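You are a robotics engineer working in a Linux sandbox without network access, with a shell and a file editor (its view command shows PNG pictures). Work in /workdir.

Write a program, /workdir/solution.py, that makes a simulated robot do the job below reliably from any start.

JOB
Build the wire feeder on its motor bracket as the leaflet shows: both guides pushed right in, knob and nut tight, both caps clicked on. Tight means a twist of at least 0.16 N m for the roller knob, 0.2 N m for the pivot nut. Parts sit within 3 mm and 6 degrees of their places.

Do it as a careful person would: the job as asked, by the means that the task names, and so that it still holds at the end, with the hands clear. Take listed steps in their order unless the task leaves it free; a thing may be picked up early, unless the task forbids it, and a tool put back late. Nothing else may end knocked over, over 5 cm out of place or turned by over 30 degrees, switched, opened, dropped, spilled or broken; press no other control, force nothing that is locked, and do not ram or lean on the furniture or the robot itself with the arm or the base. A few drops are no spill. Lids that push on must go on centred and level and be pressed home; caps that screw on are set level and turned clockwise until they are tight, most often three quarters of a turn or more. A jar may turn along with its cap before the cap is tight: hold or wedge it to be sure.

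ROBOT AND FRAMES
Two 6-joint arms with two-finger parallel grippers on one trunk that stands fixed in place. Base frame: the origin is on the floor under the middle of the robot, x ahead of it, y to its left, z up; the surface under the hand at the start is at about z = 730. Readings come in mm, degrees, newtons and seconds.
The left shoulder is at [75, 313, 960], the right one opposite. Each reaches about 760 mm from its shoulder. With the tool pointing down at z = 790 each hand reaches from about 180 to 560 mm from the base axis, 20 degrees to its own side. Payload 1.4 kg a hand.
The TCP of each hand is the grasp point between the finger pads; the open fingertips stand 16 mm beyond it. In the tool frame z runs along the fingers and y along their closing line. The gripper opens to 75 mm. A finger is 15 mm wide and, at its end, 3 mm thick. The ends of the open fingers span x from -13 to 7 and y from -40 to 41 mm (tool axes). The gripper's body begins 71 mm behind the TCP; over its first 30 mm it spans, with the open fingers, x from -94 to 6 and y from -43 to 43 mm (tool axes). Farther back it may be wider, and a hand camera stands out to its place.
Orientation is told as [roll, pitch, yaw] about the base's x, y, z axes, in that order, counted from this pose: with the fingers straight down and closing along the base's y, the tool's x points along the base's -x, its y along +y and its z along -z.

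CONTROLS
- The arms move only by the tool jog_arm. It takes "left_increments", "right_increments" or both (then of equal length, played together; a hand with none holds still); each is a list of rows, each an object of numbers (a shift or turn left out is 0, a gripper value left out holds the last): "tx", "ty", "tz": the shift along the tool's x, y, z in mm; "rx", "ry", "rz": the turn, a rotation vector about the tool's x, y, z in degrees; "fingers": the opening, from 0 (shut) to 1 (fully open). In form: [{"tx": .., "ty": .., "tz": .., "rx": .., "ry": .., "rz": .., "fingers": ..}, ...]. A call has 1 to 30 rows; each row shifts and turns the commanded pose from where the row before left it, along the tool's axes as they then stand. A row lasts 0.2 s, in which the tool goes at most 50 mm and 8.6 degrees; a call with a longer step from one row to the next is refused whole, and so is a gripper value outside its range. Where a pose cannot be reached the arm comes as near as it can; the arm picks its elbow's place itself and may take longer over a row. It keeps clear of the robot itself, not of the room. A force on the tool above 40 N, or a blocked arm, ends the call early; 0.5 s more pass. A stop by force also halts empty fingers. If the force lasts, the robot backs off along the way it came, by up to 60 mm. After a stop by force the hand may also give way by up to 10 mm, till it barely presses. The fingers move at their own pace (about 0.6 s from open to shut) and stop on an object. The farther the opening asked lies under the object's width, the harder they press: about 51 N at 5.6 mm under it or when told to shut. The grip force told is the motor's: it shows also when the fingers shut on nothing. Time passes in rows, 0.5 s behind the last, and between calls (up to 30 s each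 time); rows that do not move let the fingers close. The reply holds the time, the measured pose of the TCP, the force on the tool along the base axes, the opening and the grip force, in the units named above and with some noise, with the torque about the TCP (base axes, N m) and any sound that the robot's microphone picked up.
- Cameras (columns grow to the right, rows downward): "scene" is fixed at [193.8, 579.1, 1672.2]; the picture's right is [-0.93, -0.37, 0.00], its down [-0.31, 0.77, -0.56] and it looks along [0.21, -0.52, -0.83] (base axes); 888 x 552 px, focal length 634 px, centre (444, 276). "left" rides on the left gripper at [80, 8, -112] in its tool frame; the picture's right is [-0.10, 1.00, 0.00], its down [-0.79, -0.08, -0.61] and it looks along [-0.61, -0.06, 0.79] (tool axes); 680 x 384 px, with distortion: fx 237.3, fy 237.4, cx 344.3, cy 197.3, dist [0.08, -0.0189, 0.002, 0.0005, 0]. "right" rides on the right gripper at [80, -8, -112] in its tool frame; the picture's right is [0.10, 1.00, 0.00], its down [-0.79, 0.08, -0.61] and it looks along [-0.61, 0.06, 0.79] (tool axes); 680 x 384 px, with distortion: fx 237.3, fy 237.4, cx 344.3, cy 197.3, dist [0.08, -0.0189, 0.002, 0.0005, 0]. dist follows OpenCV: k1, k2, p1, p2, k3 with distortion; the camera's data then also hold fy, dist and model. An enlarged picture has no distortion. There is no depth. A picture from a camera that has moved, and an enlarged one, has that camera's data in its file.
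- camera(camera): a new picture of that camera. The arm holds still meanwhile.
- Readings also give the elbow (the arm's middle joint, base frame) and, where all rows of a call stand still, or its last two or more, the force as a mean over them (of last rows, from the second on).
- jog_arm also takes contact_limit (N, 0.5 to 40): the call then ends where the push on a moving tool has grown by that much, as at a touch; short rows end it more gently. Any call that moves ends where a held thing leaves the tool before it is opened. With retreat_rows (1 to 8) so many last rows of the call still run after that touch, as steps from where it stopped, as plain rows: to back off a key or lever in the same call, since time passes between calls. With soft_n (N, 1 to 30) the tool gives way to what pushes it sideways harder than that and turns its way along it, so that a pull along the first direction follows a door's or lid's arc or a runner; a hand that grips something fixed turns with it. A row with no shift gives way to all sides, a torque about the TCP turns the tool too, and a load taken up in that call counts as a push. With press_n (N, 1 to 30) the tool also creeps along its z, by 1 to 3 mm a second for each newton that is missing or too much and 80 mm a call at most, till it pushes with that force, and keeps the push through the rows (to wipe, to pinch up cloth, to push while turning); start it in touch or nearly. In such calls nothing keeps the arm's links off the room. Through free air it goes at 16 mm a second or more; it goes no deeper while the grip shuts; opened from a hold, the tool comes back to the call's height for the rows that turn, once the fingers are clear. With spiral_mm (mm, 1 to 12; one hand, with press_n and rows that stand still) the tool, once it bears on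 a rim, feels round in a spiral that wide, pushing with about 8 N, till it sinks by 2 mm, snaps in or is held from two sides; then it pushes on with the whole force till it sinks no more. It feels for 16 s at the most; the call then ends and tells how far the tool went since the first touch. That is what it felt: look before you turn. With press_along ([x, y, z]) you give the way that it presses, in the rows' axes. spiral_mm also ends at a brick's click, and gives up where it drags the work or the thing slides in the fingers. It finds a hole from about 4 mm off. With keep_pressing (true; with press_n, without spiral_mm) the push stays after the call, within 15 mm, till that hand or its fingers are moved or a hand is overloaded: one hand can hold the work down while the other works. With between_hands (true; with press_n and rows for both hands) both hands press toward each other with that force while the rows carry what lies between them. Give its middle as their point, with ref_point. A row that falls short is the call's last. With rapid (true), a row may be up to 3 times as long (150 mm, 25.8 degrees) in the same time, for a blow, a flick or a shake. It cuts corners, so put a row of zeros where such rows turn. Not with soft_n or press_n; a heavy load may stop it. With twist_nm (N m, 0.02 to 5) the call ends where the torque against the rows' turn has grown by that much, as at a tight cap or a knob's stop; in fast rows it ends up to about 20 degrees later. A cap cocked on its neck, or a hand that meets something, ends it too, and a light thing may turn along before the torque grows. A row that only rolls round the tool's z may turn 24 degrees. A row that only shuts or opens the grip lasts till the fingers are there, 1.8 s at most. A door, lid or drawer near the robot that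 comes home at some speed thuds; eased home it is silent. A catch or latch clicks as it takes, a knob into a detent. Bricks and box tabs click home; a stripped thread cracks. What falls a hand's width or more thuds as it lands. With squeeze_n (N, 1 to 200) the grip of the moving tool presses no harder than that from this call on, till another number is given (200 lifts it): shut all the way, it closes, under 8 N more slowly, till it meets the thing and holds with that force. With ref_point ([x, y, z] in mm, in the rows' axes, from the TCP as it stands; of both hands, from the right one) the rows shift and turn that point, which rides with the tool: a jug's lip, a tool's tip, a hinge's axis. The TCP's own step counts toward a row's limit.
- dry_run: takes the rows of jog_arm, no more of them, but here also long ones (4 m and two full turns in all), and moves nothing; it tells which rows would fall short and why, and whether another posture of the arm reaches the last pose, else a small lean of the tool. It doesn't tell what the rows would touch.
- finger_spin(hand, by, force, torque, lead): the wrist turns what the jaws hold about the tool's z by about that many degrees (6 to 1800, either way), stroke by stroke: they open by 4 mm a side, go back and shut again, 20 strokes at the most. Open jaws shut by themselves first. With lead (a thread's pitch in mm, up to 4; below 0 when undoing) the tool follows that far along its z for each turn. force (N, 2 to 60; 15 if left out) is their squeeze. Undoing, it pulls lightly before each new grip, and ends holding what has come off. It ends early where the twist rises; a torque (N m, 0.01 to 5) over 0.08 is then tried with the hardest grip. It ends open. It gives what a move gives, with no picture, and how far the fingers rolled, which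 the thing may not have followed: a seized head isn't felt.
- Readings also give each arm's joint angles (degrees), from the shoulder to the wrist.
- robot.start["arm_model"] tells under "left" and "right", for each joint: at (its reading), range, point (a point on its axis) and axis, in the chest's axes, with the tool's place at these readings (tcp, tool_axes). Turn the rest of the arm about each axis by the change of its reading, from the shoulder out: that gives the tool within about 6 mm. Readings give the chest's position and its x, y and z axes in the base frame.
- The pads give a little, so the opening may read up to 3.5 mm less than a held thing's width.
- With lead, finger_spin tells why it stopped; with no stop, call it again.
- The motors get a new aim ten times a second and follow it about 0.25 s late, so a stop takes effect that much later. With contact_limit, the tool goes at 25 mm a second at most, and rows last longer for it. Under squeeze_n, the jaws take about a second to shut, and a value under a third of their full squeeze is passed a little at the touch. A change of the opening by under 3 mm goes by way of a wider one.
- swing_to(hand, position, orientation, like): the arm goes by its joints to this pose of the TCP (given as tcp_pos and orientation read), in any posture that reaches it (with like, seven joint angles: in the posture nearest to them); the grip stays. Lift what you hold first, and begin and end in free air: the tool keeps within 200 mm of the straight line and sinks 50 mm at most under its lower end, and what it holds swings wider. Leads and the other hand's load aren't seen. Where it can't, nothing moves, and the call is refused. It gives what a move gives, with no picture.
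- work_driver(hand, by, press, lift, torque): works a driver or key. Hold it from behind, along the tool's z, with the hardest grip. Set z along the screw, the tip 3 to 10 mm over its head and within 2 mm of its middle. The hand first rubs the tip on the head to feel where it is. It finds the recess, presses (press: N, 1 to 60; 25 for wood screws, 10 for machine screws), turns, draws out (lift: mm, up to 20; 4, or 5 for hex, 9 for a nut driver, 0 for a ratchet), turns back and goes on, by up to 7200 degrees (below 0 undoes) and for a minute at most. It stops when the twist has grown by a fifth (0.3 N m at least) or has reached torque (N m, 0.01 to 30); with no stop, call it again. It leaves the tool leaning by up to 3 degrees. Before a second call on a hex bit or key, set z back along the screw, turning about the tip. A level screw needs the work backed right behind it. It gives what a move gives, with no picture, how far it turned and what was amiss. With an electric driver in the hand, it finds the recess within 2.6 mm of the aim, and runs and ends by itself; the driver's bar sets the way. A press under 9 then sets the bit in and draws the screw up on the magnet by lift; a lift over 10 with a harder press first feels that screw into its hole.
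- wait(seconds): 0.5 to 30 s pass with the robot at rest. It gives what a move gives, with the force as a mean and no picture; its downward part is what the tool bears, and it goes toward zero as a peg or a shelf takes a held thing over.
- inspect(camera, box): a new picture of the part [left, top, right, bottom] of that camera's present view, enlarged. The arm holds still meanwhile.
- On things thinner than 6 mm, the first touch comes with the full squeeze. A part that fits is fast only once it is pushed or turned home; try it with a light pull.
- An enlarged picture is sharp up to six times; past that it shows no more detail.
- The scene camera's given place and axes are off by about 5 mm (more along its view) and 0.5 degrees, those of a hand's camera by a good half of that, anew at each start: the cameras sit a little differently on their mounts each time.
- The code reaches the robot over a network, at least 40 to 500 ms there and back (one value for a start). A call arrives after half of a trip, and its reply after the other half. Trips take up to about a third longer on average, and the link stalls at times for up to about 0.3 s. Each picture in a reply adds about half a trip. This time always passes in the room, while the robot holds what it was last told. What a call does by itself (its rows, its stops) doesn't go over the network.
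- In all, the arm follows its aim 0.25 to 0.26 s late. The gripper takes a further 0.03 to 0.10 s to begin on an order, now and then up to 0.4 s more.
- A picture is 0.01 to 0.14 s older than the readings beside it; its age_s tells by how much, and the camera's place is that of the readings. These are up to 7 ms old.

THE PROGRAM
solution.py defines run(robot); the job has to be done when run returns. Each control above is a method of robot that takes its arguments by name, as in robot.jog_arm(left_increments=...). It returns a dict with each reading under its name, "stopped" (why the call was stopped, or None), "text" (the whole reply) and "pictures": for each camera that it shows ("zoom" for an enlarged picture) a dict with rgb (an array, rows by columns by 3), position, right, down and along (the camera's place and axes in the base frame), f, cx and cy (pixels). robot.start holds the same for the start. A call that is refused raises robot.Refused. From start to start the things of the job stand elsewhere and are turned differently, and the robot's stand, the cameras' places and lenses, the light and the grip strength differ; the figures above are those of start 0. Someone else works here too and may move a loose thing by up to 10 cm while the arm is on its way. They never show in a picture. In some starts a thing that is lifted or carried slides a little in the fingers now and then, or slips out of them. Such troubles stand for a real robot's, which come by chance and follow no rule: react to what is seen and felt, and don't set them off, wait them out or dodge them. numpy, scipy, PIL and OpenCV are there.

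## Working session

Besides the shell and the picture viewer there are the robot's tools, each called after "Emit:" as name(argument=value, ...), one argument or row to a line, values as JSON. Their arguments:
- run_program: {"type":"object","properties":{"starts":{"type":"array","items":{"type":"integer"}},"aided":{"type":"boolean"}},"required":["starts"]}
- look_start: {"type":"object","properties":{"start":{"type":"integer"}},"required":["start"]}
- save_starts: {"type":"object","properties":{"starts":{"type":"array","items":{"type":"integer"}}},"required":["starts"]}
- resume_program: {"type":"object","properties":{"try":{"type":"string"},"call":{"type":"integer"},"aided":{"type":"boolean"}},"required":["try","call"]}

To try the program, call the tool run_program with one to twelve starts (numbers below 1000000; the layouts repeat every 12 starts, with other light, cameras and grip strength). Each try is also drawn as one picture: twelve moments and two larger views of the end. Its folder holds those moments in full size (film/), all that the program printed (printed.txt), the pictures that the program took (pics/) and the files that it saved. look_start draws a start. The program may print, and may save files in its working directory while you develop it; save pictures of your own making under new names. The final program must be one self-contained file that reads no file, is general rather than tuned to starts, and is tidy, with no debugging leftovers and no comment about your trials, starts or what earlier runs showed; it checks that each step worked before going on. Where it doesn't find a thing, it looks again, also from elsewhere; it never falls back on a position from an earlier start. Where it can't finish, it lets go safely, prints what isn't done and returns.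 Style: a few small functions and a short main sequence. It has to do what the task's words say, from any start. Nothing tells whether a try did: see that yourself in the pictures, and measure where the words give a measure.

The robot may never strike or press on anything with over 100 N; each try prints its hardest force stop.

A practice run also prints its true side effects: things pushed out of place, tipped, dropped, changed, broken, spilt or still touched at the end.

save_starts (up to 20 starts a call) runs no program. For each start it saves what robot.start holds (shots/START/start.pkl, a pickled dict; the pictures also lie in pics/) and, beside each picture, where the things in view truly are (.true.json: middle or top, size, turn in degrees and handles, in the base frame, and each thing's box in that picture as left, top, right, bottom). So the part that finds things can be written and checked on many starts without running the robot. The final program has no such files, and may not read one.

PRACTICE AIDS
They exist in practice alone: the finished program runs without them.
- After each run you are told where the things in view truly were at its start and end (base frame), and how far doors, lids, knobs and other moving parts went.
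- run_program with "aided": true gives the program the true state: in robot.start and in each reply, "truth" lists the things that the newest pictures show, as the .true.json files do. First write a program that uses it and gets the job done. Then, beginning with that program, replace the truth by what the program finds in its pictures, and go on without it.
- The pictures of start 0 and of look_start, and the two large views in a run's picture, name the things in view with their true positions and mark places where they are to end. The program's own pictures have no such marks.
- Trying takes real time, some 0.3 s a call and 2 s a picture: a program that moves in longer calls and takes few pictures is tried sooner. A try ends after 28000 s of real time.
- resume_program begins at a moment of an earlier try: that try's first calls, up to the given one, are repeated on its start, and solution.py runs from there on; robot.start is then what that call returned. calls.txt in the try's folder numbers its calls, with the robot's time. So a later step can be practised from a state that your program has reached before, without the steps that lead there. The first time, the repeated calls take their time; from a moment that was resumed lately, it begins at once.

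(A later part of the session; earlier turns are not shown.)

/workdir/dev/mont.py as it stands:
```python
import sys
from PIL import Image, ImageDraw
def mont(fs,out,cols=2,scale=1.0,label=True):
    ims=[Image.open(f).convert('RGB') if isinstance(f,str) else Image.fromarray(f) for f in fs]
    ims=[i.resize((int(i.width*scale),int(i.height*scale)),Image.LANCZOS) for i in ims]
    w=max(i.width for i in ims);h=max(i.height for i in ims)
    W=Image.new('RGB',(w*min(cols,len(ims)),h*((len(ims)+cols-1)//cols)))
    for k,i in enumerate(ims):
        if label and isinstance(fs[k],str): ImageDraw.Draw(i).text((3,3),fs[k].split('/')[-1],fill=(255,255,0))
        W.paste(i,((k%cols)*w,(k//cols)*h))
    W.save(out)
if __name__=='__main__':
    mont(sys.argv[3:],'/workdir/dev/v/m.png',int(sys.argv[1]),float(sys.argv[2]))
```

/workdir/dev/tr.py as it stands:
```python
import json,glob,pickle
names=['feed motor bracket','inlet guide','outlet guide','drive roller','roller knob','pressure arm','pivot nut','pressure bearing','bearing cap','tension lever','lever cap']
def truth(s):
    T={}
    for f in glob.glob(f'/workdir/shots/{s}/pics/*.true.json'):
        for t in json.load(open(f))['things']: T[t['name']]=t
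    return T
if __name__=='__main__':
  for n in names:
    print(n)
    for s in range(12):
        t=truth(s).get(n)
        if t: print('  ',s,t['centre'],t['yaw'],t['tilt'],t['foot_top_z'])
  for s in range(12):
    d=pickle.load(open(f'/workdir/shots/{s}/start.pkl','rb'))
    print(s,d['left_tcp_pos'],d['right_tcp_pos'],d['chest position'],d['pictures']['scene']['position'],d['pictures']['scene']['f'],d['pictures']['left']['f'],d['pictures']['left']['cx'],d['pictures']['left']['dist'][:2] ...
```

Emit:
run_program(
  starts=[12,13,14,15,16,17,18,19,20,21,22,23],
)

```text
start 12: the program ran to its end; ended at 85 s after 61 calls; force stops 0; side effects: none; picture: runs/013_start12/film.png
truly, at the start (base frame, mm): feed motor bracket middle [394.0, -7.0, 781.0], turned 84.0 degrees; drive roller middle [610.0, 370.0, 736.0], turned 93.0 degrees; inlet guide middle [468.0, 400.0, 736.0], turned -22.0 degrees; outlet guide middle [446.0, -211.0, 746.0], turned -168.0 degrees; pressure arm middle [368.0, 184.0, 753.0], turned 72.0 degrees; pressure bearing middle [582.0, -36.0, 734.0], turned -13.0 degrees; tension lever middle [601.0, -148.0, 738.0], turned -140.0 degrees; roller knob middle [298.0, 237.0, 738.0], turned -139.0 degrees; pivot nut middle [519.0, 217.0, 747.0], turned 74.0 degrees; bearing cap middle [306.0, -266.0, 736.0], turned -108.0 degrees; lever cap middle [362.0, -237.0, 746.0], turned -179.0 degrees; roller parts board middle [460.0, 280.0, 742.0], turned -90.0 degrees; lever parts board middle [460.0, -200.0, 742.0], turned -90.0 degrees
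truly, at the end (base frame, mm): feed motor bracket middle [394.0, -7.0, 781.0], turned 84.0 degrees; inlet guide middle [468.0, 400.0, 736.0], turned -22.0 degrees; outlet guide middle [446.0, -211.0, 746.0], turned -168.0 degrees; pressure arm middle [368.0, 184.0, 753.0], turned 72.0 degrees; pressure bearing middle [582.0, -36.0, 734.0], turned -13.0 degrees; tension lever middle [601.0, -148.0, 738.0], turned -140.0 degrees; roller knob middle [298.0, 237.0, 738.0], turned -139.0 degrees; pivot nut middle [519.0, 217.0, 747.0], turned 74.0 degrees; bearing cap middle [306.0, -266.0, 736.0], turned -108.0 degrees; lever cap middle [362.0, -237.0, 746.0], turned -179.0 degrees; roller parts board middle [460.0, 280.0, 742.0], turned -90.0 degrees; locking peg middle [322.0, -564.0, 747.0], turned -90.0 degrees; castor wheel middle [426.0, -500.0, 746.0], turned to -0.1 degrees (shut 0.0, open 360.0); castor bag middle [433.0, -528.0, 751.0]; castor fork middle [433.0, -520.0, 750.0], turned to -1.6 degrees (shut 0.0, open 360.0); base castor middle [436.0, -539.0, 755.0], turned 174.0 degrees
truly, parts that move: castor wheel turns from 0 (shut) to 360 (open) degrees: -0.1 at the start, -0.1 to -0.1 on the way, -0.1 at the end; castor fork turns from 0 (shut) to 360 (open) degrees: -1.6 at the start, -1.6 to -1.6 on the way, -1.6 at the end; castor fork turns from 0 (shut) to 360 (open) degrees: -1.5 at the start, -1.5 to -1.5 on the way, -1.5 at the end; castor fork turns from 0 (shut) to 360 (open) degrees: -1.6 at the start, -1.6 to -1.6 on the way, -1.6 at the end

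start 13: the program ran to its end; ended at 107 s after 63 calls; force stops 0; side effects: none; picture: runs/013_start13/film.png
truly, at the start (base frame, mm): feed motor bracket middle [463.0, -117.0, 781.0], turned -87.0 degrees; drive roller middle [236.0, -65.0, 736.0], turned -176.0 degrees; inlet guide middle [487.0, 124.0, 746.0], turned -164.0 degrees; outlet guide middle [456.0, -394.0, 746.0], turned 127.0 degrees; pressure arm middle [366.0, 235.0, 754.0], turned -159.0 degrees; pressure bearing middle [295.0, -183.0, 734.0], turned -86.0 degrees; tension lever middle [285.0, -379.0, 738.0], turned 5.0 degrees; roller knob middle [303.0, -70.0, 738.0], turned 81.0 degrees; pivot nut middle [493.0, 12.0, 737.0], turned -4.0 degrees; bearing cap middle [257.0, -464.0, 736.0], turned -141.0 degrees; lever cap middle [369.0, -481.0, 736.0], turned -7.0 degrees; roller parts board middle [403.0, 154.0, 742.0], turned -103.0 degrees; lever parts board middle [423.0, -324.0, 742.0], turned -96.0 degrees
truly, at the end (base frame, mm): feed motor bracket middle [463.0, -117.0, 781.0], turned -87.0 degrees; drive roller middle [236.0, -65.0, 736.0], turned -176.0 degrees; inlet guide middle [487.0, 124.0, 746.0], turned -164.0 degrees; outlet guide middle [456.0, -394.0, 746.0], turned 127.0 degrees; pressure arm middle [366.0, 235.0, 754.0], turned -159.0 degrees; pressure bearing middle [295.0, -183.0, 734.0], turned -86.0 degrees; tension lever middle [285.0, -379.0, 738.0], turned 5.0 degrees; roller knob middle [303.0, -70.0, 738.0], turned 81.0 degrees; pivot nut middle [493.0, 12.0, 737.0], turned -4.0 degrees; bearing cap middle [257.0, -464.0, 736.0], turned -141.0 degrees; lever cap middle [369.0, -481.0, 736.0], turned -7.0 degrees; roller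 parts board middle [403.0, 154.0, 742.0], turned -103.0 degrees; lever parts board middle [423.0, -324.0, 742.0], turned -96.0 degrees; castor wheel middle [375.0, -651.0, 746.0], turned to -0.1 degrees (shut 0.0, open 360.0); castor fork middle [383.0, -670.0, 750.0], turned to -1.6 degrees (shut 0.0, open 360.0); castor bag middle [383.0, -678.0, 751.0]
truly, parts that move: castor wheel turns from 0 (shut) to 360 (open) degrees: -0.1 at the start, -0.1 to -0.1 on the way, -0.1 at the end; castor fork turns from 0 (shut) to 360 (open) degrees: -1.6 at the start, -1.6 to -1.5 on the way, -1.6 at the end

start 14: the program ran to its end; ended at 98 s after 61 calls; force stops 0; side effects: none; picture: runs/013_start14/film.png
truly, at the start (base frame, mm): feed motor bracket middle [404.0, -28.0, 781.0], turned -102.0 degrees; drive roller middle [572.0, 2.0, 736.0], turned -159.0 degrees; inlet guide middle [566.0, 283.0, 736.0], turned -154.0 degrees; outlet guide middle [383.0, -188.0, 736.0], turned -143.0 degrees; pressure arm middle [222.0, 230.0, 744.0], turned -31.0 degrees; pressure bearing middle [286.0, -161.0, 734.0], turned 139.0 degrees; tension lever middle [249.0, -405.0, 738.0], turned -161.0 degrees; roller knob middle [337.0, 140.0, 748.0], turned -90.0 degrees; pivot nut middle [440.0, 120.0, 747.0], turned 38.0 degrees; bearing cap middle [258.0, -306.0, 746.0], turned -8.0 degrees; lever cap middle [356.0, -337.0, 746.0], turned 100.0 degrees; lever parts board middle [359.0, -324.0, 742.0], turned -82.0 degrees; roller parts board middle [410.0, 180.0, 742.0], turned -90.0 degrees
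truly, at the end (base frame, mm): feed motor bracket middle [404.0, -28.0, 781.0], turned -102.0 degrees; drive roller middle [572.0, 2.0, 736.0], turned -159.0 degrees; inlet guide middle [566.0, 283.0, 736.0], turned -154.0 degrees; outlet guide middle [383.0, -188.0, 736.0], turned -143.0 degrees; pressure arm middle [222.0, 230.0, 744.0], turned -31.0 degrees; pressure bearing middle [286.0, -161.0, 734.0], turned 139.0 degrees; tension lever middle [249.0, -405.0, 738.0], turned -161.0 degrees; roller knob middle [337.0, 140.0, 748.0], turned -90.0 degrees; pivot nut middle [440.0, 120.0, 747.0], turned 38.0 degrees; bearing cap middle [258.0, -306.0, 746.0], turned -8.0 degrees; lever cap middle [356.0, -337.0, 746.0], turned 100.0 degrees; roller parts board middle [410.0, 180.0, 742.0], turned -90.0 degrees; lever parts board middle [359.0, -324.0, 742.0], turned -82.0 degrees; castor wheel middle [375.0, -601.0, 746.0], turned to -0.1 degrees (shut 0.0, open 360.0); castor bag middle [383.0, -628.0, 751.0]; castor fork middle [383.0, -620.0, 750.0], turned to -1.6 degrees (shut 0.0, open 360.0)
truly, parts that move: castor wheel turns from 0 (shut) to 360 (open) degrees: -0.1 at the start, -0.1 to -0.1 on the way, -0.1 at the end; castor fork turns from 0 (shut) to 360 (open) degrees: -1.6 at the start, -1.6 to -1.5 on the way, -1.6 at the end

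start 15: the program ran to its end; ended at 97 s after 61 calls; force stops 0; side effects: none; picture: runs/013_start15/film.png
truly, at the start (base frame, mm): feed motor bracket middle [415.0, -29.0, 781.0], turned 42.0 degrees; drive roller middle [242.0, 78.0, 736.0], turned -37.0 degrees; inlet guide middle [560.0, 261.0, 736.0], turned 112.0 degrees; outlet guide middle [449.0, -187.0, 746.0], turned 99.0 degrees; pressure arm middle [340.0, 337.0, 744.0], turned 3.0 degrees; pressure bearing middle [239.0, -50.0, 734.0], turned 109.0 degrees; tension lever middle [281.0, -234.0, 742.0], turned 143.0 degrees; roller knob middle [263.0, 224.0, 738.0], turned 164.0 degrees; pivot nut middle [542.0, 119.0, 737.0], turned 112.0 degrees; bearing cap middle [272.0, -321.0, 736.0], turned 140.0 degrees; lever cap middle [393.0, -375.0, 736.0], turned -60.0 degrees; roller parts board middle [410.0, 230.0, 742.0], turned -90.0 degrees; lever parts board middle [410.0, -250.0, 742.0], turned -90.0 degrees; wire feeder leaflet middle [707.0, 38.0, 863.0], turned -90.0 degrees
truly, at the end (base frame, mm): feed motor bracket middle [415.0, -29.0, 781.0], turned 42.0 degrees; drive roller middle [242.0, 78.0, 736.0], turned -37.0 degrees; inlet guide middle [560.0, 261.0, 736.0], turned 112.0 degrees; outlet guide middle [449.0, -187.0, 746.0], turned 99.0 degrees; pressure arm middle [340.0, 337.0, 744.0], turned 3.0 degrees; pressure bearing middle [239.0, -50.0, 734.0], turned 109.0 degrees; tension lever middle [281.0, -234.0, 742.0], turned 143.0 degrees; roller knob middle [263.0, 224.0, 738.0], turned 164.0 degrees; pivot nut middle [542.0, 119.0, 737.0], turned 112.0 degrees; bearing cap middle [272.0, -321.0, 736.0], turned 140.0 degrees; lever cap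 middle [393.0, -375.0, 736.0], turned -60.0 degrees; roller parts board middle [410.0, 230.0, 742.0], turned -90.0 degrees; locking peg middle [272.0, -614.0, 747.0], turned -90.0 degrees; castor wheel middle [375.0, -551.0, 746.0], turned to -0.1 degrees (shut 0.0, open 360.0); castor bag middle [383.0, -578.0, 751.0]; castor fork middle [383.0, -570.0, 750.0], turned to -1.6 degrees (shut 0.0, open 360.0)
truly, parts that move: castor wheel turns from 0 (shut) to 360 (open) degrees: -0.1 at the start, -0.1 to -0.1 on the way, -0.1 at the end; castor fork turns from 0 (shut) to 360 (open) degrees: -1.6 at the start, -1.6 to -1.5 on the way, -1.6 at the end

start 16: the program ran to its end; ended at 83 s after 64 calls; force stops 0; side effects: none; picture: runs/013_start16/film.png
truly, at the start (base frame, mm): feed motor bracket middle [363.0, -101.0, 781.0], turned -83.0 degrees; drive roller middle [458.0, 136.0, 746.0], turned -88.0 degrees; inlet guide middle [462.0, 225.0, 736.0], turned -7.0 degrees; outlet guide middle [512.0, -262.0, 736.0], turned -81.0 degrees; pressure arm middle [339.0, 88.0, 754.0], turned -107.0 degrees; pressure bearing middle [503.0, -479.0, 740.0], turned -82.0 degrees; tension lever middle [284.0, -346.0, 738.0], turned -7.0 degrees; roller knob middle [282.0, 175.0, 748.0], turned -74.0 degrees; pivot nut middle [545.0, 108.0, 737.0], turned 137.0 degrees; bearing cap middle [472.0, -497.0, 736.0], turned -105.0 degrees; lever cap middle [492.0, -438.0, 746.0], turned -79.0 degrees; roller parts board middle [356.0, 130.0, 742.0], turned -103.0 degrees; castor wheel middle [375.0, -651.0, 746.0], turned to -0.1 degrees (shut 0.0, open 360.0); locking peg middle [272.0, -714.0, 747.0], turned -90.0 degrees; castor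 bag middle [383.0, -678.0, 751.0]; castor fork middle [383.0, -670.0, 750.0], turned to -1.6 degrees (shut 0.0, open 360.0)
truly, at the end (base frame, mm): feed motor bracket middle [363.0, -101.0, 781.0], turned -83.0 degrees; drive roller middle [458.0, 136.0, 746.0], turned -88.0 degrees; inlet guide middle [462.0, 225.0, 736.0], turned -7.0 degrees; outlet guide middle [512.0, -262.0, 736.0], turned -81.0 degrees; pressure arm middle [339.0, 88.0, 754.0], turned -107.0 degrees; pressure bearing middle [503.0, -479.0, 740.0], turned -82.0 degrees; tension lever middle [284.0, -346.0, 738.0], turned -7.0 degrees; roller knob middle [282.0, 175.0, 748.0], turned -74.0 degrees; pivot nut middle [545.0, 108.0, 737.0], turned 137.0 degrees; bearing cap middle [472.0, -497.0, 736.0], turned -105.0 degrees; lever cap middle [492.0, -438.0, 746.0], turned -79.0 degrees; roller parts board middle [356.0, 130.0, 742.0], turned -103.0 degrees; castor wheel middle [375.0, -651.0, 746.0], turned to -0.1 degrees (shut 0.0, open 360.0); lever parts board middle [479.0, -387.0, 742.0], turned -79.0 degrees; castor fork middle [383.0, -670.0, 750.0], turned to -1.6 degrees (shut 0.0, open 360.0); castor bag middle [383.0, -678.0, 751.0]
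truly, parts that move: castor wheel turns from 0 (shut) to 360 (open) degrees: -0.1 at the start, -0.1 to -0.1 on the way, -0.1 at the end; castor fork turns from 0 (shut) to 360 (open) degrees: -1.6 at the start, -1.6 to -1.6 on the way, -1.6 at the end

start 17: the program ran to its end; ended at 100 s after 64 calls; force stops 0; side effects: none; picture: runs/013_start17/film.png
truly, at the start (base frame, mm): feed motor bracket middle [482.0, -23.0, 781.0], turned -92.0 degrees; drive roller middle [636.0, 63.0, 736.0], turned -162.0 degrees; inlet guide middle [578.0, 370.0, 736.0], turned -102.0 degrees; outlet guide middle [445.0, -179.0, 746.0], turned -146.0 degrees; pressure arm middle [329.0, 305.0, 744.0], turned -107.0 degrees; pressure bearing middle [335.0, -89.0, 734.0], turned -12.0 degrees; tension lever middle [587.0, -197.0, 742.0], turned -74.0 degrees; roller knob middle [333.0, 133.0, 738.0], turned 40.0 degrees; pivot nut middle [518.0, 187.0, 747.0], turned 127.0 degrees; bearing cap middle [307.0, -243.0, 736.0], turned -92.0 degrees; lever cap middle [446.0, -318.0, 746.0], turned 73.0 degrees; lever parts board middle [460.0, -250.0, 742.0], turned -90.0 degrees; roller parts board middle [515.0, 267.0, 742.0], turned -106.0 degrees
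truly, at the end (base frame, mm): feed motor bracket middle [482.0, -23.0, 781.0], turned -92.0 degrees; drive roller middle [636.0, 63.0, 736.0], turned -162.0 degrees; inlet guide middle [578.0, 370.0, 736.0], turned -102.0 degrees; outlet guide middle [445.0, -179.0, 746.0], turned -146.0 degrees; pressure arm middle [329.0, 305.0, 744.0], turned -107.0 degrees; pressure bearing middle [335.0, -89.0, 734.0], turned -12.0 degrees; tension lever middle [587.0, -197.0, 742.0], turned -74.0 degrees; roller knob middle [333.0, 133.0, 738.0], turned 40.0 degrees; pivot nut middle [518.0, 187.0, 747.0], turned 127.0 degrees; bearing cap middle [307.0, -243.0, 736.0], turned -92.0 degrees; lever cap middle [446.0, -318.0, 746.0], turned 73.0 degrees; roller parts board middle [515.0, 267.0, 742.0], turned -106.0 degrees; locking peg middle [322.0, -614.0, 747.0], turned -90.0 degrees; castor wheel middle [425.0, -551.0, 746.0], turned to -0.1 degrees (shut 0.0, open 360.0); castor bag middle [433.0, -578.0, 751.0]; castor fork middle [433.0, -570.0, 750.0], turned to -1.6 degrees (shut 0.0, open 360.0)
truly, parts that move: castor wheel turns from 0 (shut) to 360 (open) degrees: -0.1 at the start, -0.1 to -0.1 on the way, -0.1 at the end; castor fork turns from 0 (shut) to 360 (open) degrees: -1.6 at the start, -1.6 to -1.6 on the way, -1.6 at the end; castor fork turns from 0 (shut) to 360 (open) degrees: -1.5 at the start, -1.5 to -1.5 on the way, -1.5 at the end; castor fork turns from 0 (shut) to 360 (open) degrees: -1.6 at the start, -1.6 to -1.6 on the way, -1.6 at the end

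start 18: the program ran to its end; ended at 94 s after 62 calls; force stops 0; side effects: none; picture: runs/013_start18/film.png
truly, at the start (base frame, mm): feed motor bracket middle [422.0, -55.0, 781.0], turned -45.0 degrees; drive roller middle [542.0, 298.0, 736.0], turned 126.0 degrees; inlet guide middle [515.0, 224.0, 746.0], turned 109.0 degrees; outlet guide middle [422.0, -286.0, 746.0], turned 177.0 degrees; pressure arm middle [318.0, 245.0, 744.0], turned -128.0 degrees; pressure bearing middle [537.0, -262.0, 744.0], turned -88.0 degrees; tension lever middle [563.0, -206.0, 738.0], turned 80.0 degrees; roller knob middle [374.0, 107.0, 748.0], turned -13.0 degrees; pivot nut middle [549.0, 168.0, 747.0], turned -165.0 degrees; bearing cap middle [299.0, -346.0, 736.0], turned 138.0 degrees; lever cap middle [485.0, -461.0, 736.0], turned -177.0 degrees; locking peg middle [322.0, -664.0, 747.0], turned -90.0 degrees; castor wheel middle [425.0, -601.0, 746.0], turned to -0.1 degrees (shut 0.0, open 360.0); castor bag middle [433.0, -628.0, 751.0]; castor fork middle [433.0, -620.0, 750.0], turned to -1.6 degrees (shut 0.0, open 360.0); base castor middle [436.0, -639.0, 755.0], turned 174.0 degrees
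truly, at the end (base frame, mm): feed motor bracket middle [422.0, -55.0, 781.0], turned -45.0 degrees; drive roller middle [542.0, 298.0, 736.0], turned 126.0 degrees; inlet guide middle [515.0, 224.0, 746.0], turned 109.0 degrees; outlet guide middle [422.0, -286.0, 746.0], turned 177.0 degrees; pressure arm middle [318.0, 245.0, 744.0], turned -128.0 degrees; pressure bearing middle [537.0, -262.0, 744.0], turned -88.0 degrees; tension lever middle [563.0, -206.0, 738.0], turned 80.0 degrees; roller knob middle [374.0, 107.0, 748.0], turned -13.0 degrees; pivot nut middle [549.0, 168.0, 747.0], turned -165.0 degrees; bearing cap middle [299.0, -346.0, 736.0], turned 138.0 degrees; lever cap middle [485.0, -461.0, 736.0], turned -177.0 degrees; roller parts board middle [466.0, 166.0, 742.0], turned -89.0 degrees; locking peg middle [322.0, -664.0, 747.0], turned -90.0 degrees; castor wheel middle [425.0, -601.0, 746.0], turned to -0.1 degrees (shut 0.0, open 360.0); castor fork middle [433.0, -620.0, 750.0], turned to -1.6 degrees (shut 0.0, open 360.0); castor bag middle [433.0, -628.0, 751.0]
truly, parts that move: castor wheel turns from 0 (shut) to 360 (open) degrees: -0.1 at the start, -0.1 to -0.1 on the way, -0.1 at the end; castor fork turns from 0 (shut) to 360 (open) degrees: -1.6 at the start, -1.6 to -1.5 on the way, -1.6 at the end

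start 19: the program ran to its end; ended at 90 s after 64 calls; force stops 0; side effects: none; picture: runs/013_start19/film.png
truly, at the start (base frame, mm): feed motor bracket middle [508.0, -21.0, 781.0], turned -80.0 degrees; drive roller middle [465.0, 132.0, 741.0], turned -161.0 degrees; inlet guide middle [512.0, 274.0, 746.0], turned 117.0 degrees; outlet guide middle [332.0, -174.0, 746.0], turned 20.0 degrees; pressure arm middle [568.0, 378.0, 744.0], turned -155.0 degrees; pressure bearing middle [591.0, -196.0, 734.0], turned 125.0 degrees; tension lever middle [261.0, -154.0, 738.0], turned -3.0 degrees; roller knob middle [326.0, 113.0, 738.0], turned 152.0 degrees; pivot nut middle [625.0, 182.0, 737.0], turned -2.0 degrees; bearing cap middle [296.0, -380.0, 736.0], turned -9.0 degrees; lever cap middle [368.0, -295.0, 746.0], turned 52.0 degrees; lever parts board middle [395.0, -243.0, 742.0], turned -82.0 degrees; roller parts board middle [460.0, 230.0, 742.0], turned -90.0 degrees
truly, at the end (base frame, mm): feed motor bracket middle [508.0, -21.0, 781.0], turned -80.0 degrees; drive roller middle [465.0, 132.0, 741.0], turned -161.0 degrees; inlet guide middle [512.0, 274.0, 746.0], turned 117.0 degrees; outlet guide middle [332.0, -174.0, 746.0], turned 20.0 degrees; pressure bearing middle [591.0, -196.0, 734.0], turned 125.0 degrees; tension lever middle [261.0, -154.0, 738.0], turned -3.0 degrees; roller knob middle [326.0, 113.0, 738.0], turned 152.0 degrees; pivot nut middle [625.0, 182.0, 737.0], turned -2.0 degrees; bearing cap middle [296.0, -380.0, 736.0], turned -9.0 degrees; lever cap middle [368.0, -295.0, 746.0], turned 52.0 degrees; roller parts board middle [460.0, 230.0, 742.0], turned -90.0 degrees; locking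 peg middle [322.0, -614.0, 747.0], turned -90.0 degrees; castor wheel middle [425.0, -551.0, 746.0], turned to -0.1 degrees (shut 0.0, open 360.0); castor bag middle [433.0, -578.0, 751.0]; castor fork middle [433.0, -570.0, 750.0], turned to -1.6 degrees (shut 0.0, open 360.0); base castor middle [436.0, -589.0, 755.0], turned 174.0 degrees
truly, parts that move: castor wheel turns from 0 (shut) to 360 (open) degrees: -0.1 at the start, -0.1 to -0.1 on the way, -0.1 at the end; castor fork turns from 0 (shut) to 360 (open) degrees: -1.6 at the start, -1.6 to -1.5 on the way, -1.6 at the end

start 20: the program ran to its end; ended at 81 s after 60 calls; force stops 0; side effects: none; picture: runs/013_start20/film.png
truly, at the start (base frame, mm): feed motor bracket middle [361.0, 54.0, 781.0], turned 18.0 degrees; drive roller middle [545.0, 180.0, 736.0], turned 37.0 degrees; inlet guide middle [483.0, 391.0, 736.0], turned -154.0 degrees; outlet guide middle [389.0, -104.0, 741.0], turned 44.0 degrees; pressure arm middle [330.0, 394.0, 750.0], turned 140.0 degrees; pressure bearing middle [250.0, -179.0, 734.0], turned 10.0 degrees; tension lever middle [470.0, -173.0, 744.0], turned -39.0 degrees; roller knob middle [290.0, 263.0, 748.0], turned 170.0 degrees; pivot nut middle [599.0, 235.0, 737.0], turned -35.0 degrees; bearing cap middle [244.0, -224.0, 736.0], turned 9.0 degrees; lever cap middle [417.0, -267.0, 746.0], turned -149.0 degrees; roller parts board middle [378.0, 276.0, 742.0], turned -98.0 degrees; lever parts board middle [414.0, -227.0, 742.0], turned -117.0 degrees
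truly, at the end (base frame, mm): feed motor bracket middle [361.0, 54.0, 781.0], turned 18.0 degrees; drive roller middle [545.0, 180.0, 736.0], turned 37.0 degrees; inlet guide middle [483.0, 391.0, 736.0], turned -154.0 degrees; outlet guide middle [389.0, -104.0, 741.0], turned 44.0 degrees; pressure arm middle [330.0, 394.0, 750.0], turned 140.0 degrees; pressure bearing middle [250.0, -179.0, 734.0], turned 10.0 degrees; tension lever middle [470.0, -173.0, 744.0], turned -39.0 degrees; roller knob middle [290.0, 263.0, 748.0], turned 170.0 degrees; pivot nut middle [599.0, 235.0, 737.0], turned -35.0 degrees; bearing cap middle [244.0, -224.0, 736.0], turned 9.0 degrees; lever cap middle [417.0, -267.0, 746.0], turned -149.0 degrees; roller parts board middle [378.0, 276.0, 742.0], turned -98.0 degrees; locking peg middle [272.0, -564.0, 747.0], turned -90.0 degrees; castor wheel middle [376.0, -501.0, 746.0], turned to -0.1 degrees (shut 0.0, open 360.0); castor bag middle [383.0, -528.0, 751.0]; castor fork middle [383.0, -520.0, 750.0], turned to -1.6 degrees (shut 0.0, open 360.0)
truly, parts that move: castor wheel turns from 0 (shut) to 360 (open) degrees: -0.1 at the start, -0.1 to -0.1 on the way, -0.1 at the end; castor fork turns from 0 (shut) to 360 (open) degrees: -1.6 at the start, -1.6 to -1.5 on the way, -1.6 at the end

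start 21: the program ran to its end; ended at 106 s after 65 calls; force stops 0; side effects: none; picture: runs/013_start21/film.png
truly, at the start (base frame, mm): feed motor bracket middle [410.0, -110.0, 781.0], turned -90.0 degrees; drive roller middle [261.0, 226.0, 736.0], turned -21.0 degrees; inlet guide middle [563.0, 148.0, 736.0], turned 121.0 degrees; outlet guide middle [426.0, -305.0, 746.0], turned 62.0 degrees; pressure arm middle [245.0, 9.0, 744.0], turned -73.0 degrees; pressure bearing middle [571.0, -161.0, 734.0], turned -62.0 degrees; tension lever middle [455.0, -227.0, 738.0], turned 84.0 degrees; roller knob middle [336.0, 11.0, 738.0], turned 64.0 degrees; pivot nut middle [564.0, -17.0, 737.0], turned -21.0 degrees; bearing cap middle [271.0, -328.0, 736.0], turned 139.0 degrees; lever cap middle [412.0, -391.0, 746.0], turned 115.0 degrees; roller parts board middle [410.0, 130.0, 742.0], turned -90.0 degrees; lever parts board middle [472.0, -360.0, 742.0], turned -91.0 degrees
truly, at the end (base frame, mm): feed motor bracket middle [410.0, -110.0, 781.0], turned -90.0 degrees; drive roller middle [261.0, 226.0, 736.0], turned -21.0 degrees; inlet guide middle [563.0, 148.0, 736.0], turned 121.0 degrees; outlet guide middle [426.0, -305.0, 746.0], turned 62.0 degrees; pressure arm middle [245.0, 9.0, 744.0], turned -73.0 degrees; pressure bearing middle [571.0, -161.0, 734.0], turned -62.0 degrees; tension lever middle [455.0, -227.0, 738.0], turned 84.0 degrees; roller knob middle [336.0, 11.0, 738.0], turned 64.0 degrees; pivot nut middle [564.0, -17.0, 737.0], turned -21.0 degrees; bearing cap middle [271.0, -328.0, 736.0], turned 139.0 degrees; lever cap middle [412.0, -391.0, 746.0], turned 115.0 degrees; roller parts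 board middle [410.0, 130.0, 742.0], turned -90.0 degrees; castor wheel middle [375.0, -651.0, 746.0], turned to -0.1 degrees (shut 0.0, open 360.0); lever parts board middle [472.0, -360.0, 742.0], turned -91.0 degrees; castor fork middle [383.0, -670.0, 750.0], turned to -1.6 degrees (shut 0.0, open 360.0); castor bag middle [383.0, -678.0, 751.0]
truly, parts that move: castor wheel turns from 0 (shut) to 360 (open) degrees: -0.1 at the start, -0.1 to -0.1 on the way, -0.1 at the end; castor fork turns from 0 (shut) to 360 (open) degrees: -1.6 at the start, -1.6 to -1.6 on the way, -1.6 at the end

start 22: the program ran to its end; ended at 94 s after 63 calls; force stops 0; side effects: none; picture: runs/013_start22/film.png
truly, at the start (base frame, mm): feed motor bracket middle [425.0, 26.0, 781.0], turned -78.0 degrees; drive roller middle [239.0, 23.0, 736.0], turned -164.0 degrees; inlet guide middle [473.0, 369.0, 736.0], turned -155.0 degrees; outlet guide middle [317.0, -267.0, 746.0], turned -10.0 degrees; pressure arm middle [313.0, 253.0, 754.0], turned 138.0 degrees; pressure bearing middle [373.0, -110.0, 734.0], turned -67.0 degrees; tension lever middle [224.0, -131.0, 738.0], turned 104.0 degrees; roller knob middle [251.0, 149.0, 743.0], turned -102.0 degrees; pivot nut middle [542.0, 199.0, 737.0], turned -168.0 degrees; bearing cap middle [177.0, -295.0, 736.0], turned -1.0 degrees; lever cap middle [356.0, -331.0, 746.0], turned -136.0 degrees; roller parts board middle [360.0, 230.0, 742.0], turned -90.0 degrees; lever parts board middle [392.0, -293.0, 742.0], turned -102.0 degrees; wire feeder leaflet middle [678.0, -105.0, 863.0], turned -87.0 degrees
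truly, at the end (base frame, mm): feed motor bracket middle [425.0, 26.0, 781.0], turned -78.0 degrees; drive roller middle [239.0, 23.0, 736.0], turned -164.0 degrees; inlet guide middle [473.0, 369.0, 736.0], turned -155.0 degrees; outlet guide middle [317.0, -267.0, 746.0], turned -10.0 degrees; pressure arm middle [313.0, 253.0, 754.0], turned 138.0 degrees; pressure bearing middle [373.0, -110.0, 734.0], turned -67.0 degrees; tension lever middle [224.0, -131.0, 738.0], turned 104.0 degrees; roller knob middle [251.0, 149.0, 743.0], turned -102.0 degrees; pivot nut middle [542.0, 199.0, 737.0], turned -168.0 degrees; bearing cap middle [177.0, -295.0, 736.0], turned -1.0 degrees; lever cap middle [356.0, -331.0, 746.0], turned -136.0 degrees; roller parts board middle [360.0, 230.0, 742.0], turned -90.0 degrees; castor wheel middle [325.0, -550.0, 746.0], turned to -0.1 degrees (shut 0.0, open 360.0); castor bag middle [333.0, -578.0, 751.0]; castor fork middle [333.0, -570.0, 750.0], turned to -1.6 degrees (shut 0.0, open 360.0); base castor middle [336.0, -589.0, 755.0], turned 174.0 degrees
truly, parts that move: castor wheel turns from 0 (shut) to 360 (open) degrees: -0.1 at the start, -0.1 to -0.1 on the way, -0.1 at the end; castor fork turns from 0 (shut) to 360 (open) degrees: -1.6 at the start, -1.6 to -1.5 on the way, -1.6 at the end

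start 23: the program ran to its end; ended at 84 s after 62 calls; force stops 0; side effects: none; picture: runs/013_start23/film.png
truly, at the start (base frame, mm): feed motor bracket middle [426.0, -57.0, 781.0], turned -83.0 degrees; drive roller middle [483.0, 318.0, 736.0], turned -112.0 degrees; inlet guide middle [620.0, 223.0, 745.0], turned 9.0 degrees; outlet guide middle [544.0, -212.0, 746.0], turned 102.0 degrees; pressure arm middle [527.0, 169.0, 754.0], turned 96.0 degrees; pressure bearing middle [640.0, -185.0, 744.0], turned 77.0 degrees; tension lever middle [602.0, -294.0, 748.0], turned 121.0 degrees; roller knob middle [370.0, 84.0, 738.0], turned 54.0 degrees; pivot nut middle [655.0, 24.0, 737.0], turned 48.0 degrees; bearing cap middle [324.0, -323.0, 736.0], turned -17.0 degrees; lever cap middle [432.0, -371.0, 736.0], turned 14.0 degrees; locking peg middle [372.0, -664.0, 747.0], turned -90.0 degrees; castor wheel middle [475.0, -601.0, 746.0], turned to -0.1 degrees (shut 0.0, open 360.0); locking peg middle [372.0, -718.0, 747.0], turned -90.0 degrees; castor bag middle [483.0, -628.0, 751.0]; castor fork middle [483.0, -620.0, 750.0], turned to -1.6 degrees (shut 0.0, open 360.0)
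truly, at the end (base frame, mm): feed motor bracket middle [426.0, -57.0, 781.0], turned -83.0 degrees; drive roller middle [483.0, 318.0, 736.0], turned -112.0 degrees; inlet guide middle [620.0, 223.0, 745.0], turned 9.0 degrees; outlet guide middle [544.0, -212.0, 746.0], turned 102.0 degrees; pressure arm middle [527.0, 169.0, 754.0], turned 96.0 degrees; pressure bearing middle [640.0, -185.0, 744.0], turned 77.0 degrees; tension lever middle [602.0, -294.0, 748.0], turned 121.0 degrees; roller knob middle [370.0, 84.0, 738.0], turned 54.0 degrees; pivot nut middle [655.0, 24.0, 737.0], turned 48.0 degrees; bearing cap middle [324.0, -323.0, 736.0], turned -17.0 degrees; lever cap middle [432.0, -371.0, 736.0], turned 14.0 degrees; roller parts board middle [520.0, 183.0, 742.0], turned -92.0 degrees; locking peg middle [372.0, -664.0, 747.0], turned -90.0 degrees; castor wheel middle [475.0, -601.0, 746.0], turned to -0.1 degrees (shut 0.0, open 360.0); castor fork middle [483.0, -620.0, 750.0], turned to -1.6 degrees (shut 0.0, open 360.0); castor bag middle [483.0, -628.0, 751.0]
truly, parts that move: castor wheel turns from 0 (shut) to 360 (open) degrees: -0.1 at the start, -0.1 to -0.1 on the way, -0.1 at the end; castor fork turns from 0 (shut) to 360 (open) degrees: -1.6 at the start, -1.6 to -1.6 on the way, -1.6 at the end
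```

```bash
cd /workdir/dev && grep -l Traceback ../runs/013*/o.txt; for s in 12 13 14 15 16 17 18 19 20 21 22 23; do grep offsets ../runs/013_start$s/o.txt | tail -1; done; cat > f0.py <<'E'
from dbg import *
from mont import mont
def show(ims,cols=2,scale=1): mont(ims,'/workdir/dev/v/m.png',cols,scale)
def load(s):
    B,B0,out=pickle.load(open(f'/workdir/runs/013_start{s}/survey.pkl','rb'))
    for t,h,p in out: p.rgb=p.rgb.astype(np.float32)
    return B,B0,out
if __name__=='__main__':
    ims=[]
    for s in range(12,24):
        T=[p.rgb.astype(np.uint8) for t,h,p in load(s)[2] if t in('tile','first')]
        ims+=[T[s-12],T[(s-12+7)%13]]
    show(ims,4,.68)
E
python3 f0.py
```

```text
[30] offsets [399.48 -18.29  82.19  -2.5   -0.25   0.23  -3.98   2.58  -0.03  -1.23  -0.27   0.5    0.27  -1.96  -0.73] [0.94 1.06 0.96 0.61 1.29 0.53]
[30] offsets [ 464.44 -118.24  -87.4    -0.24   -0.22    0.84   -1.04    0.53   -0.89   -0.57   -0.32    0.54   -0.4     0.59    0.3 ] [0.62 0.8  0.81 0.42 0.5  0.56]
[30] offsets [ 405.78  -46.08 -104.13   -2.32   -0.17    0.31   -3.55    0.07    3.87   -2.42   -0.63    1.35    1.51   -1.86   -0.59] [0.96 0.61 0.93 0.5  0.6  0.57]
[31] offsets [419.37 -11.09  44.35   2.17  -0.22   0.97   1.37   1.91  -0.58   2.3   -0.27  -0.06  -3.88   1.23   2.57] [1.04 0.8  0.76 0.62 0.9  0.6 ]
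[31] offsets [ 357.27 -102.75  -83.56   -0.69    0.29    0.35    0.37    0.79   -2.19   -0.24   -0.08    0.27    1.48   -0.52    0.18] [0.73 0.95 0.77 0.62 0.75 0.73]
[31] offsets [489.87 -11.53 -90.36   1.57   0.1   -0.05   0.19  -0.49  -4.13   0.99  -0.31   0.02  -2.82   0.37  -2.66] [0.66 0.47 0.82 0.73 0.57 0.34]
[31] offsets [433.13 -57.83 -45.47   0.35   0.07   0.02  -2.32  -1.06   0.7   -0.86  -0.11   0.12  -1.92   0.37  -1.85] [0.87 0.83 0.62 0.53 0.94 0.62]
[32] offsets [509.38 -14.54 -79.26   0.94   0.04   0.13   1.19   0.28  -0.51   0.82  -0.33   0.41  -1.1   -0.72  -1.41] [1.15 0.6  0.68 0.5  1.   0.48]
[30] offsets [355.77  56.73  19.24   1.45  -0.07   0.66   1.57  -1.33   0.44   1.3   -0.5    0.98  -0.95  -1.17   2.13] [0.86 0.71 0.75 0.86 0.55 0.36]
[31] offsets [ 405.72 -103.75  -88.69    1.37    0.08    0.34    3.32    0.05    0.94    1.67   -0.5     0.57   -0.27   -1.91   -0.9 ] [0.55 0.75 0.57 0.68 0.55 0.2 ]
[32] offsets [420.06  28.99 -78.18   0.86  -0.46   1.     0.92  -0.76  -0.97  -0.08   0.09   0.25   1.36  -0.36  -3.87] [1.01 0.83 0.86 0.64 0.73 0.54]
[30] offsets [421.86 -55.23 -82.94   0.39  -0.74   2.02   0.28   0.69   0.85   0.25   0.31  -0.17   1.09  -0.39  -1.2 ] [0.64 0.98 0.98 0.59 0.75 0.7 ]
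```

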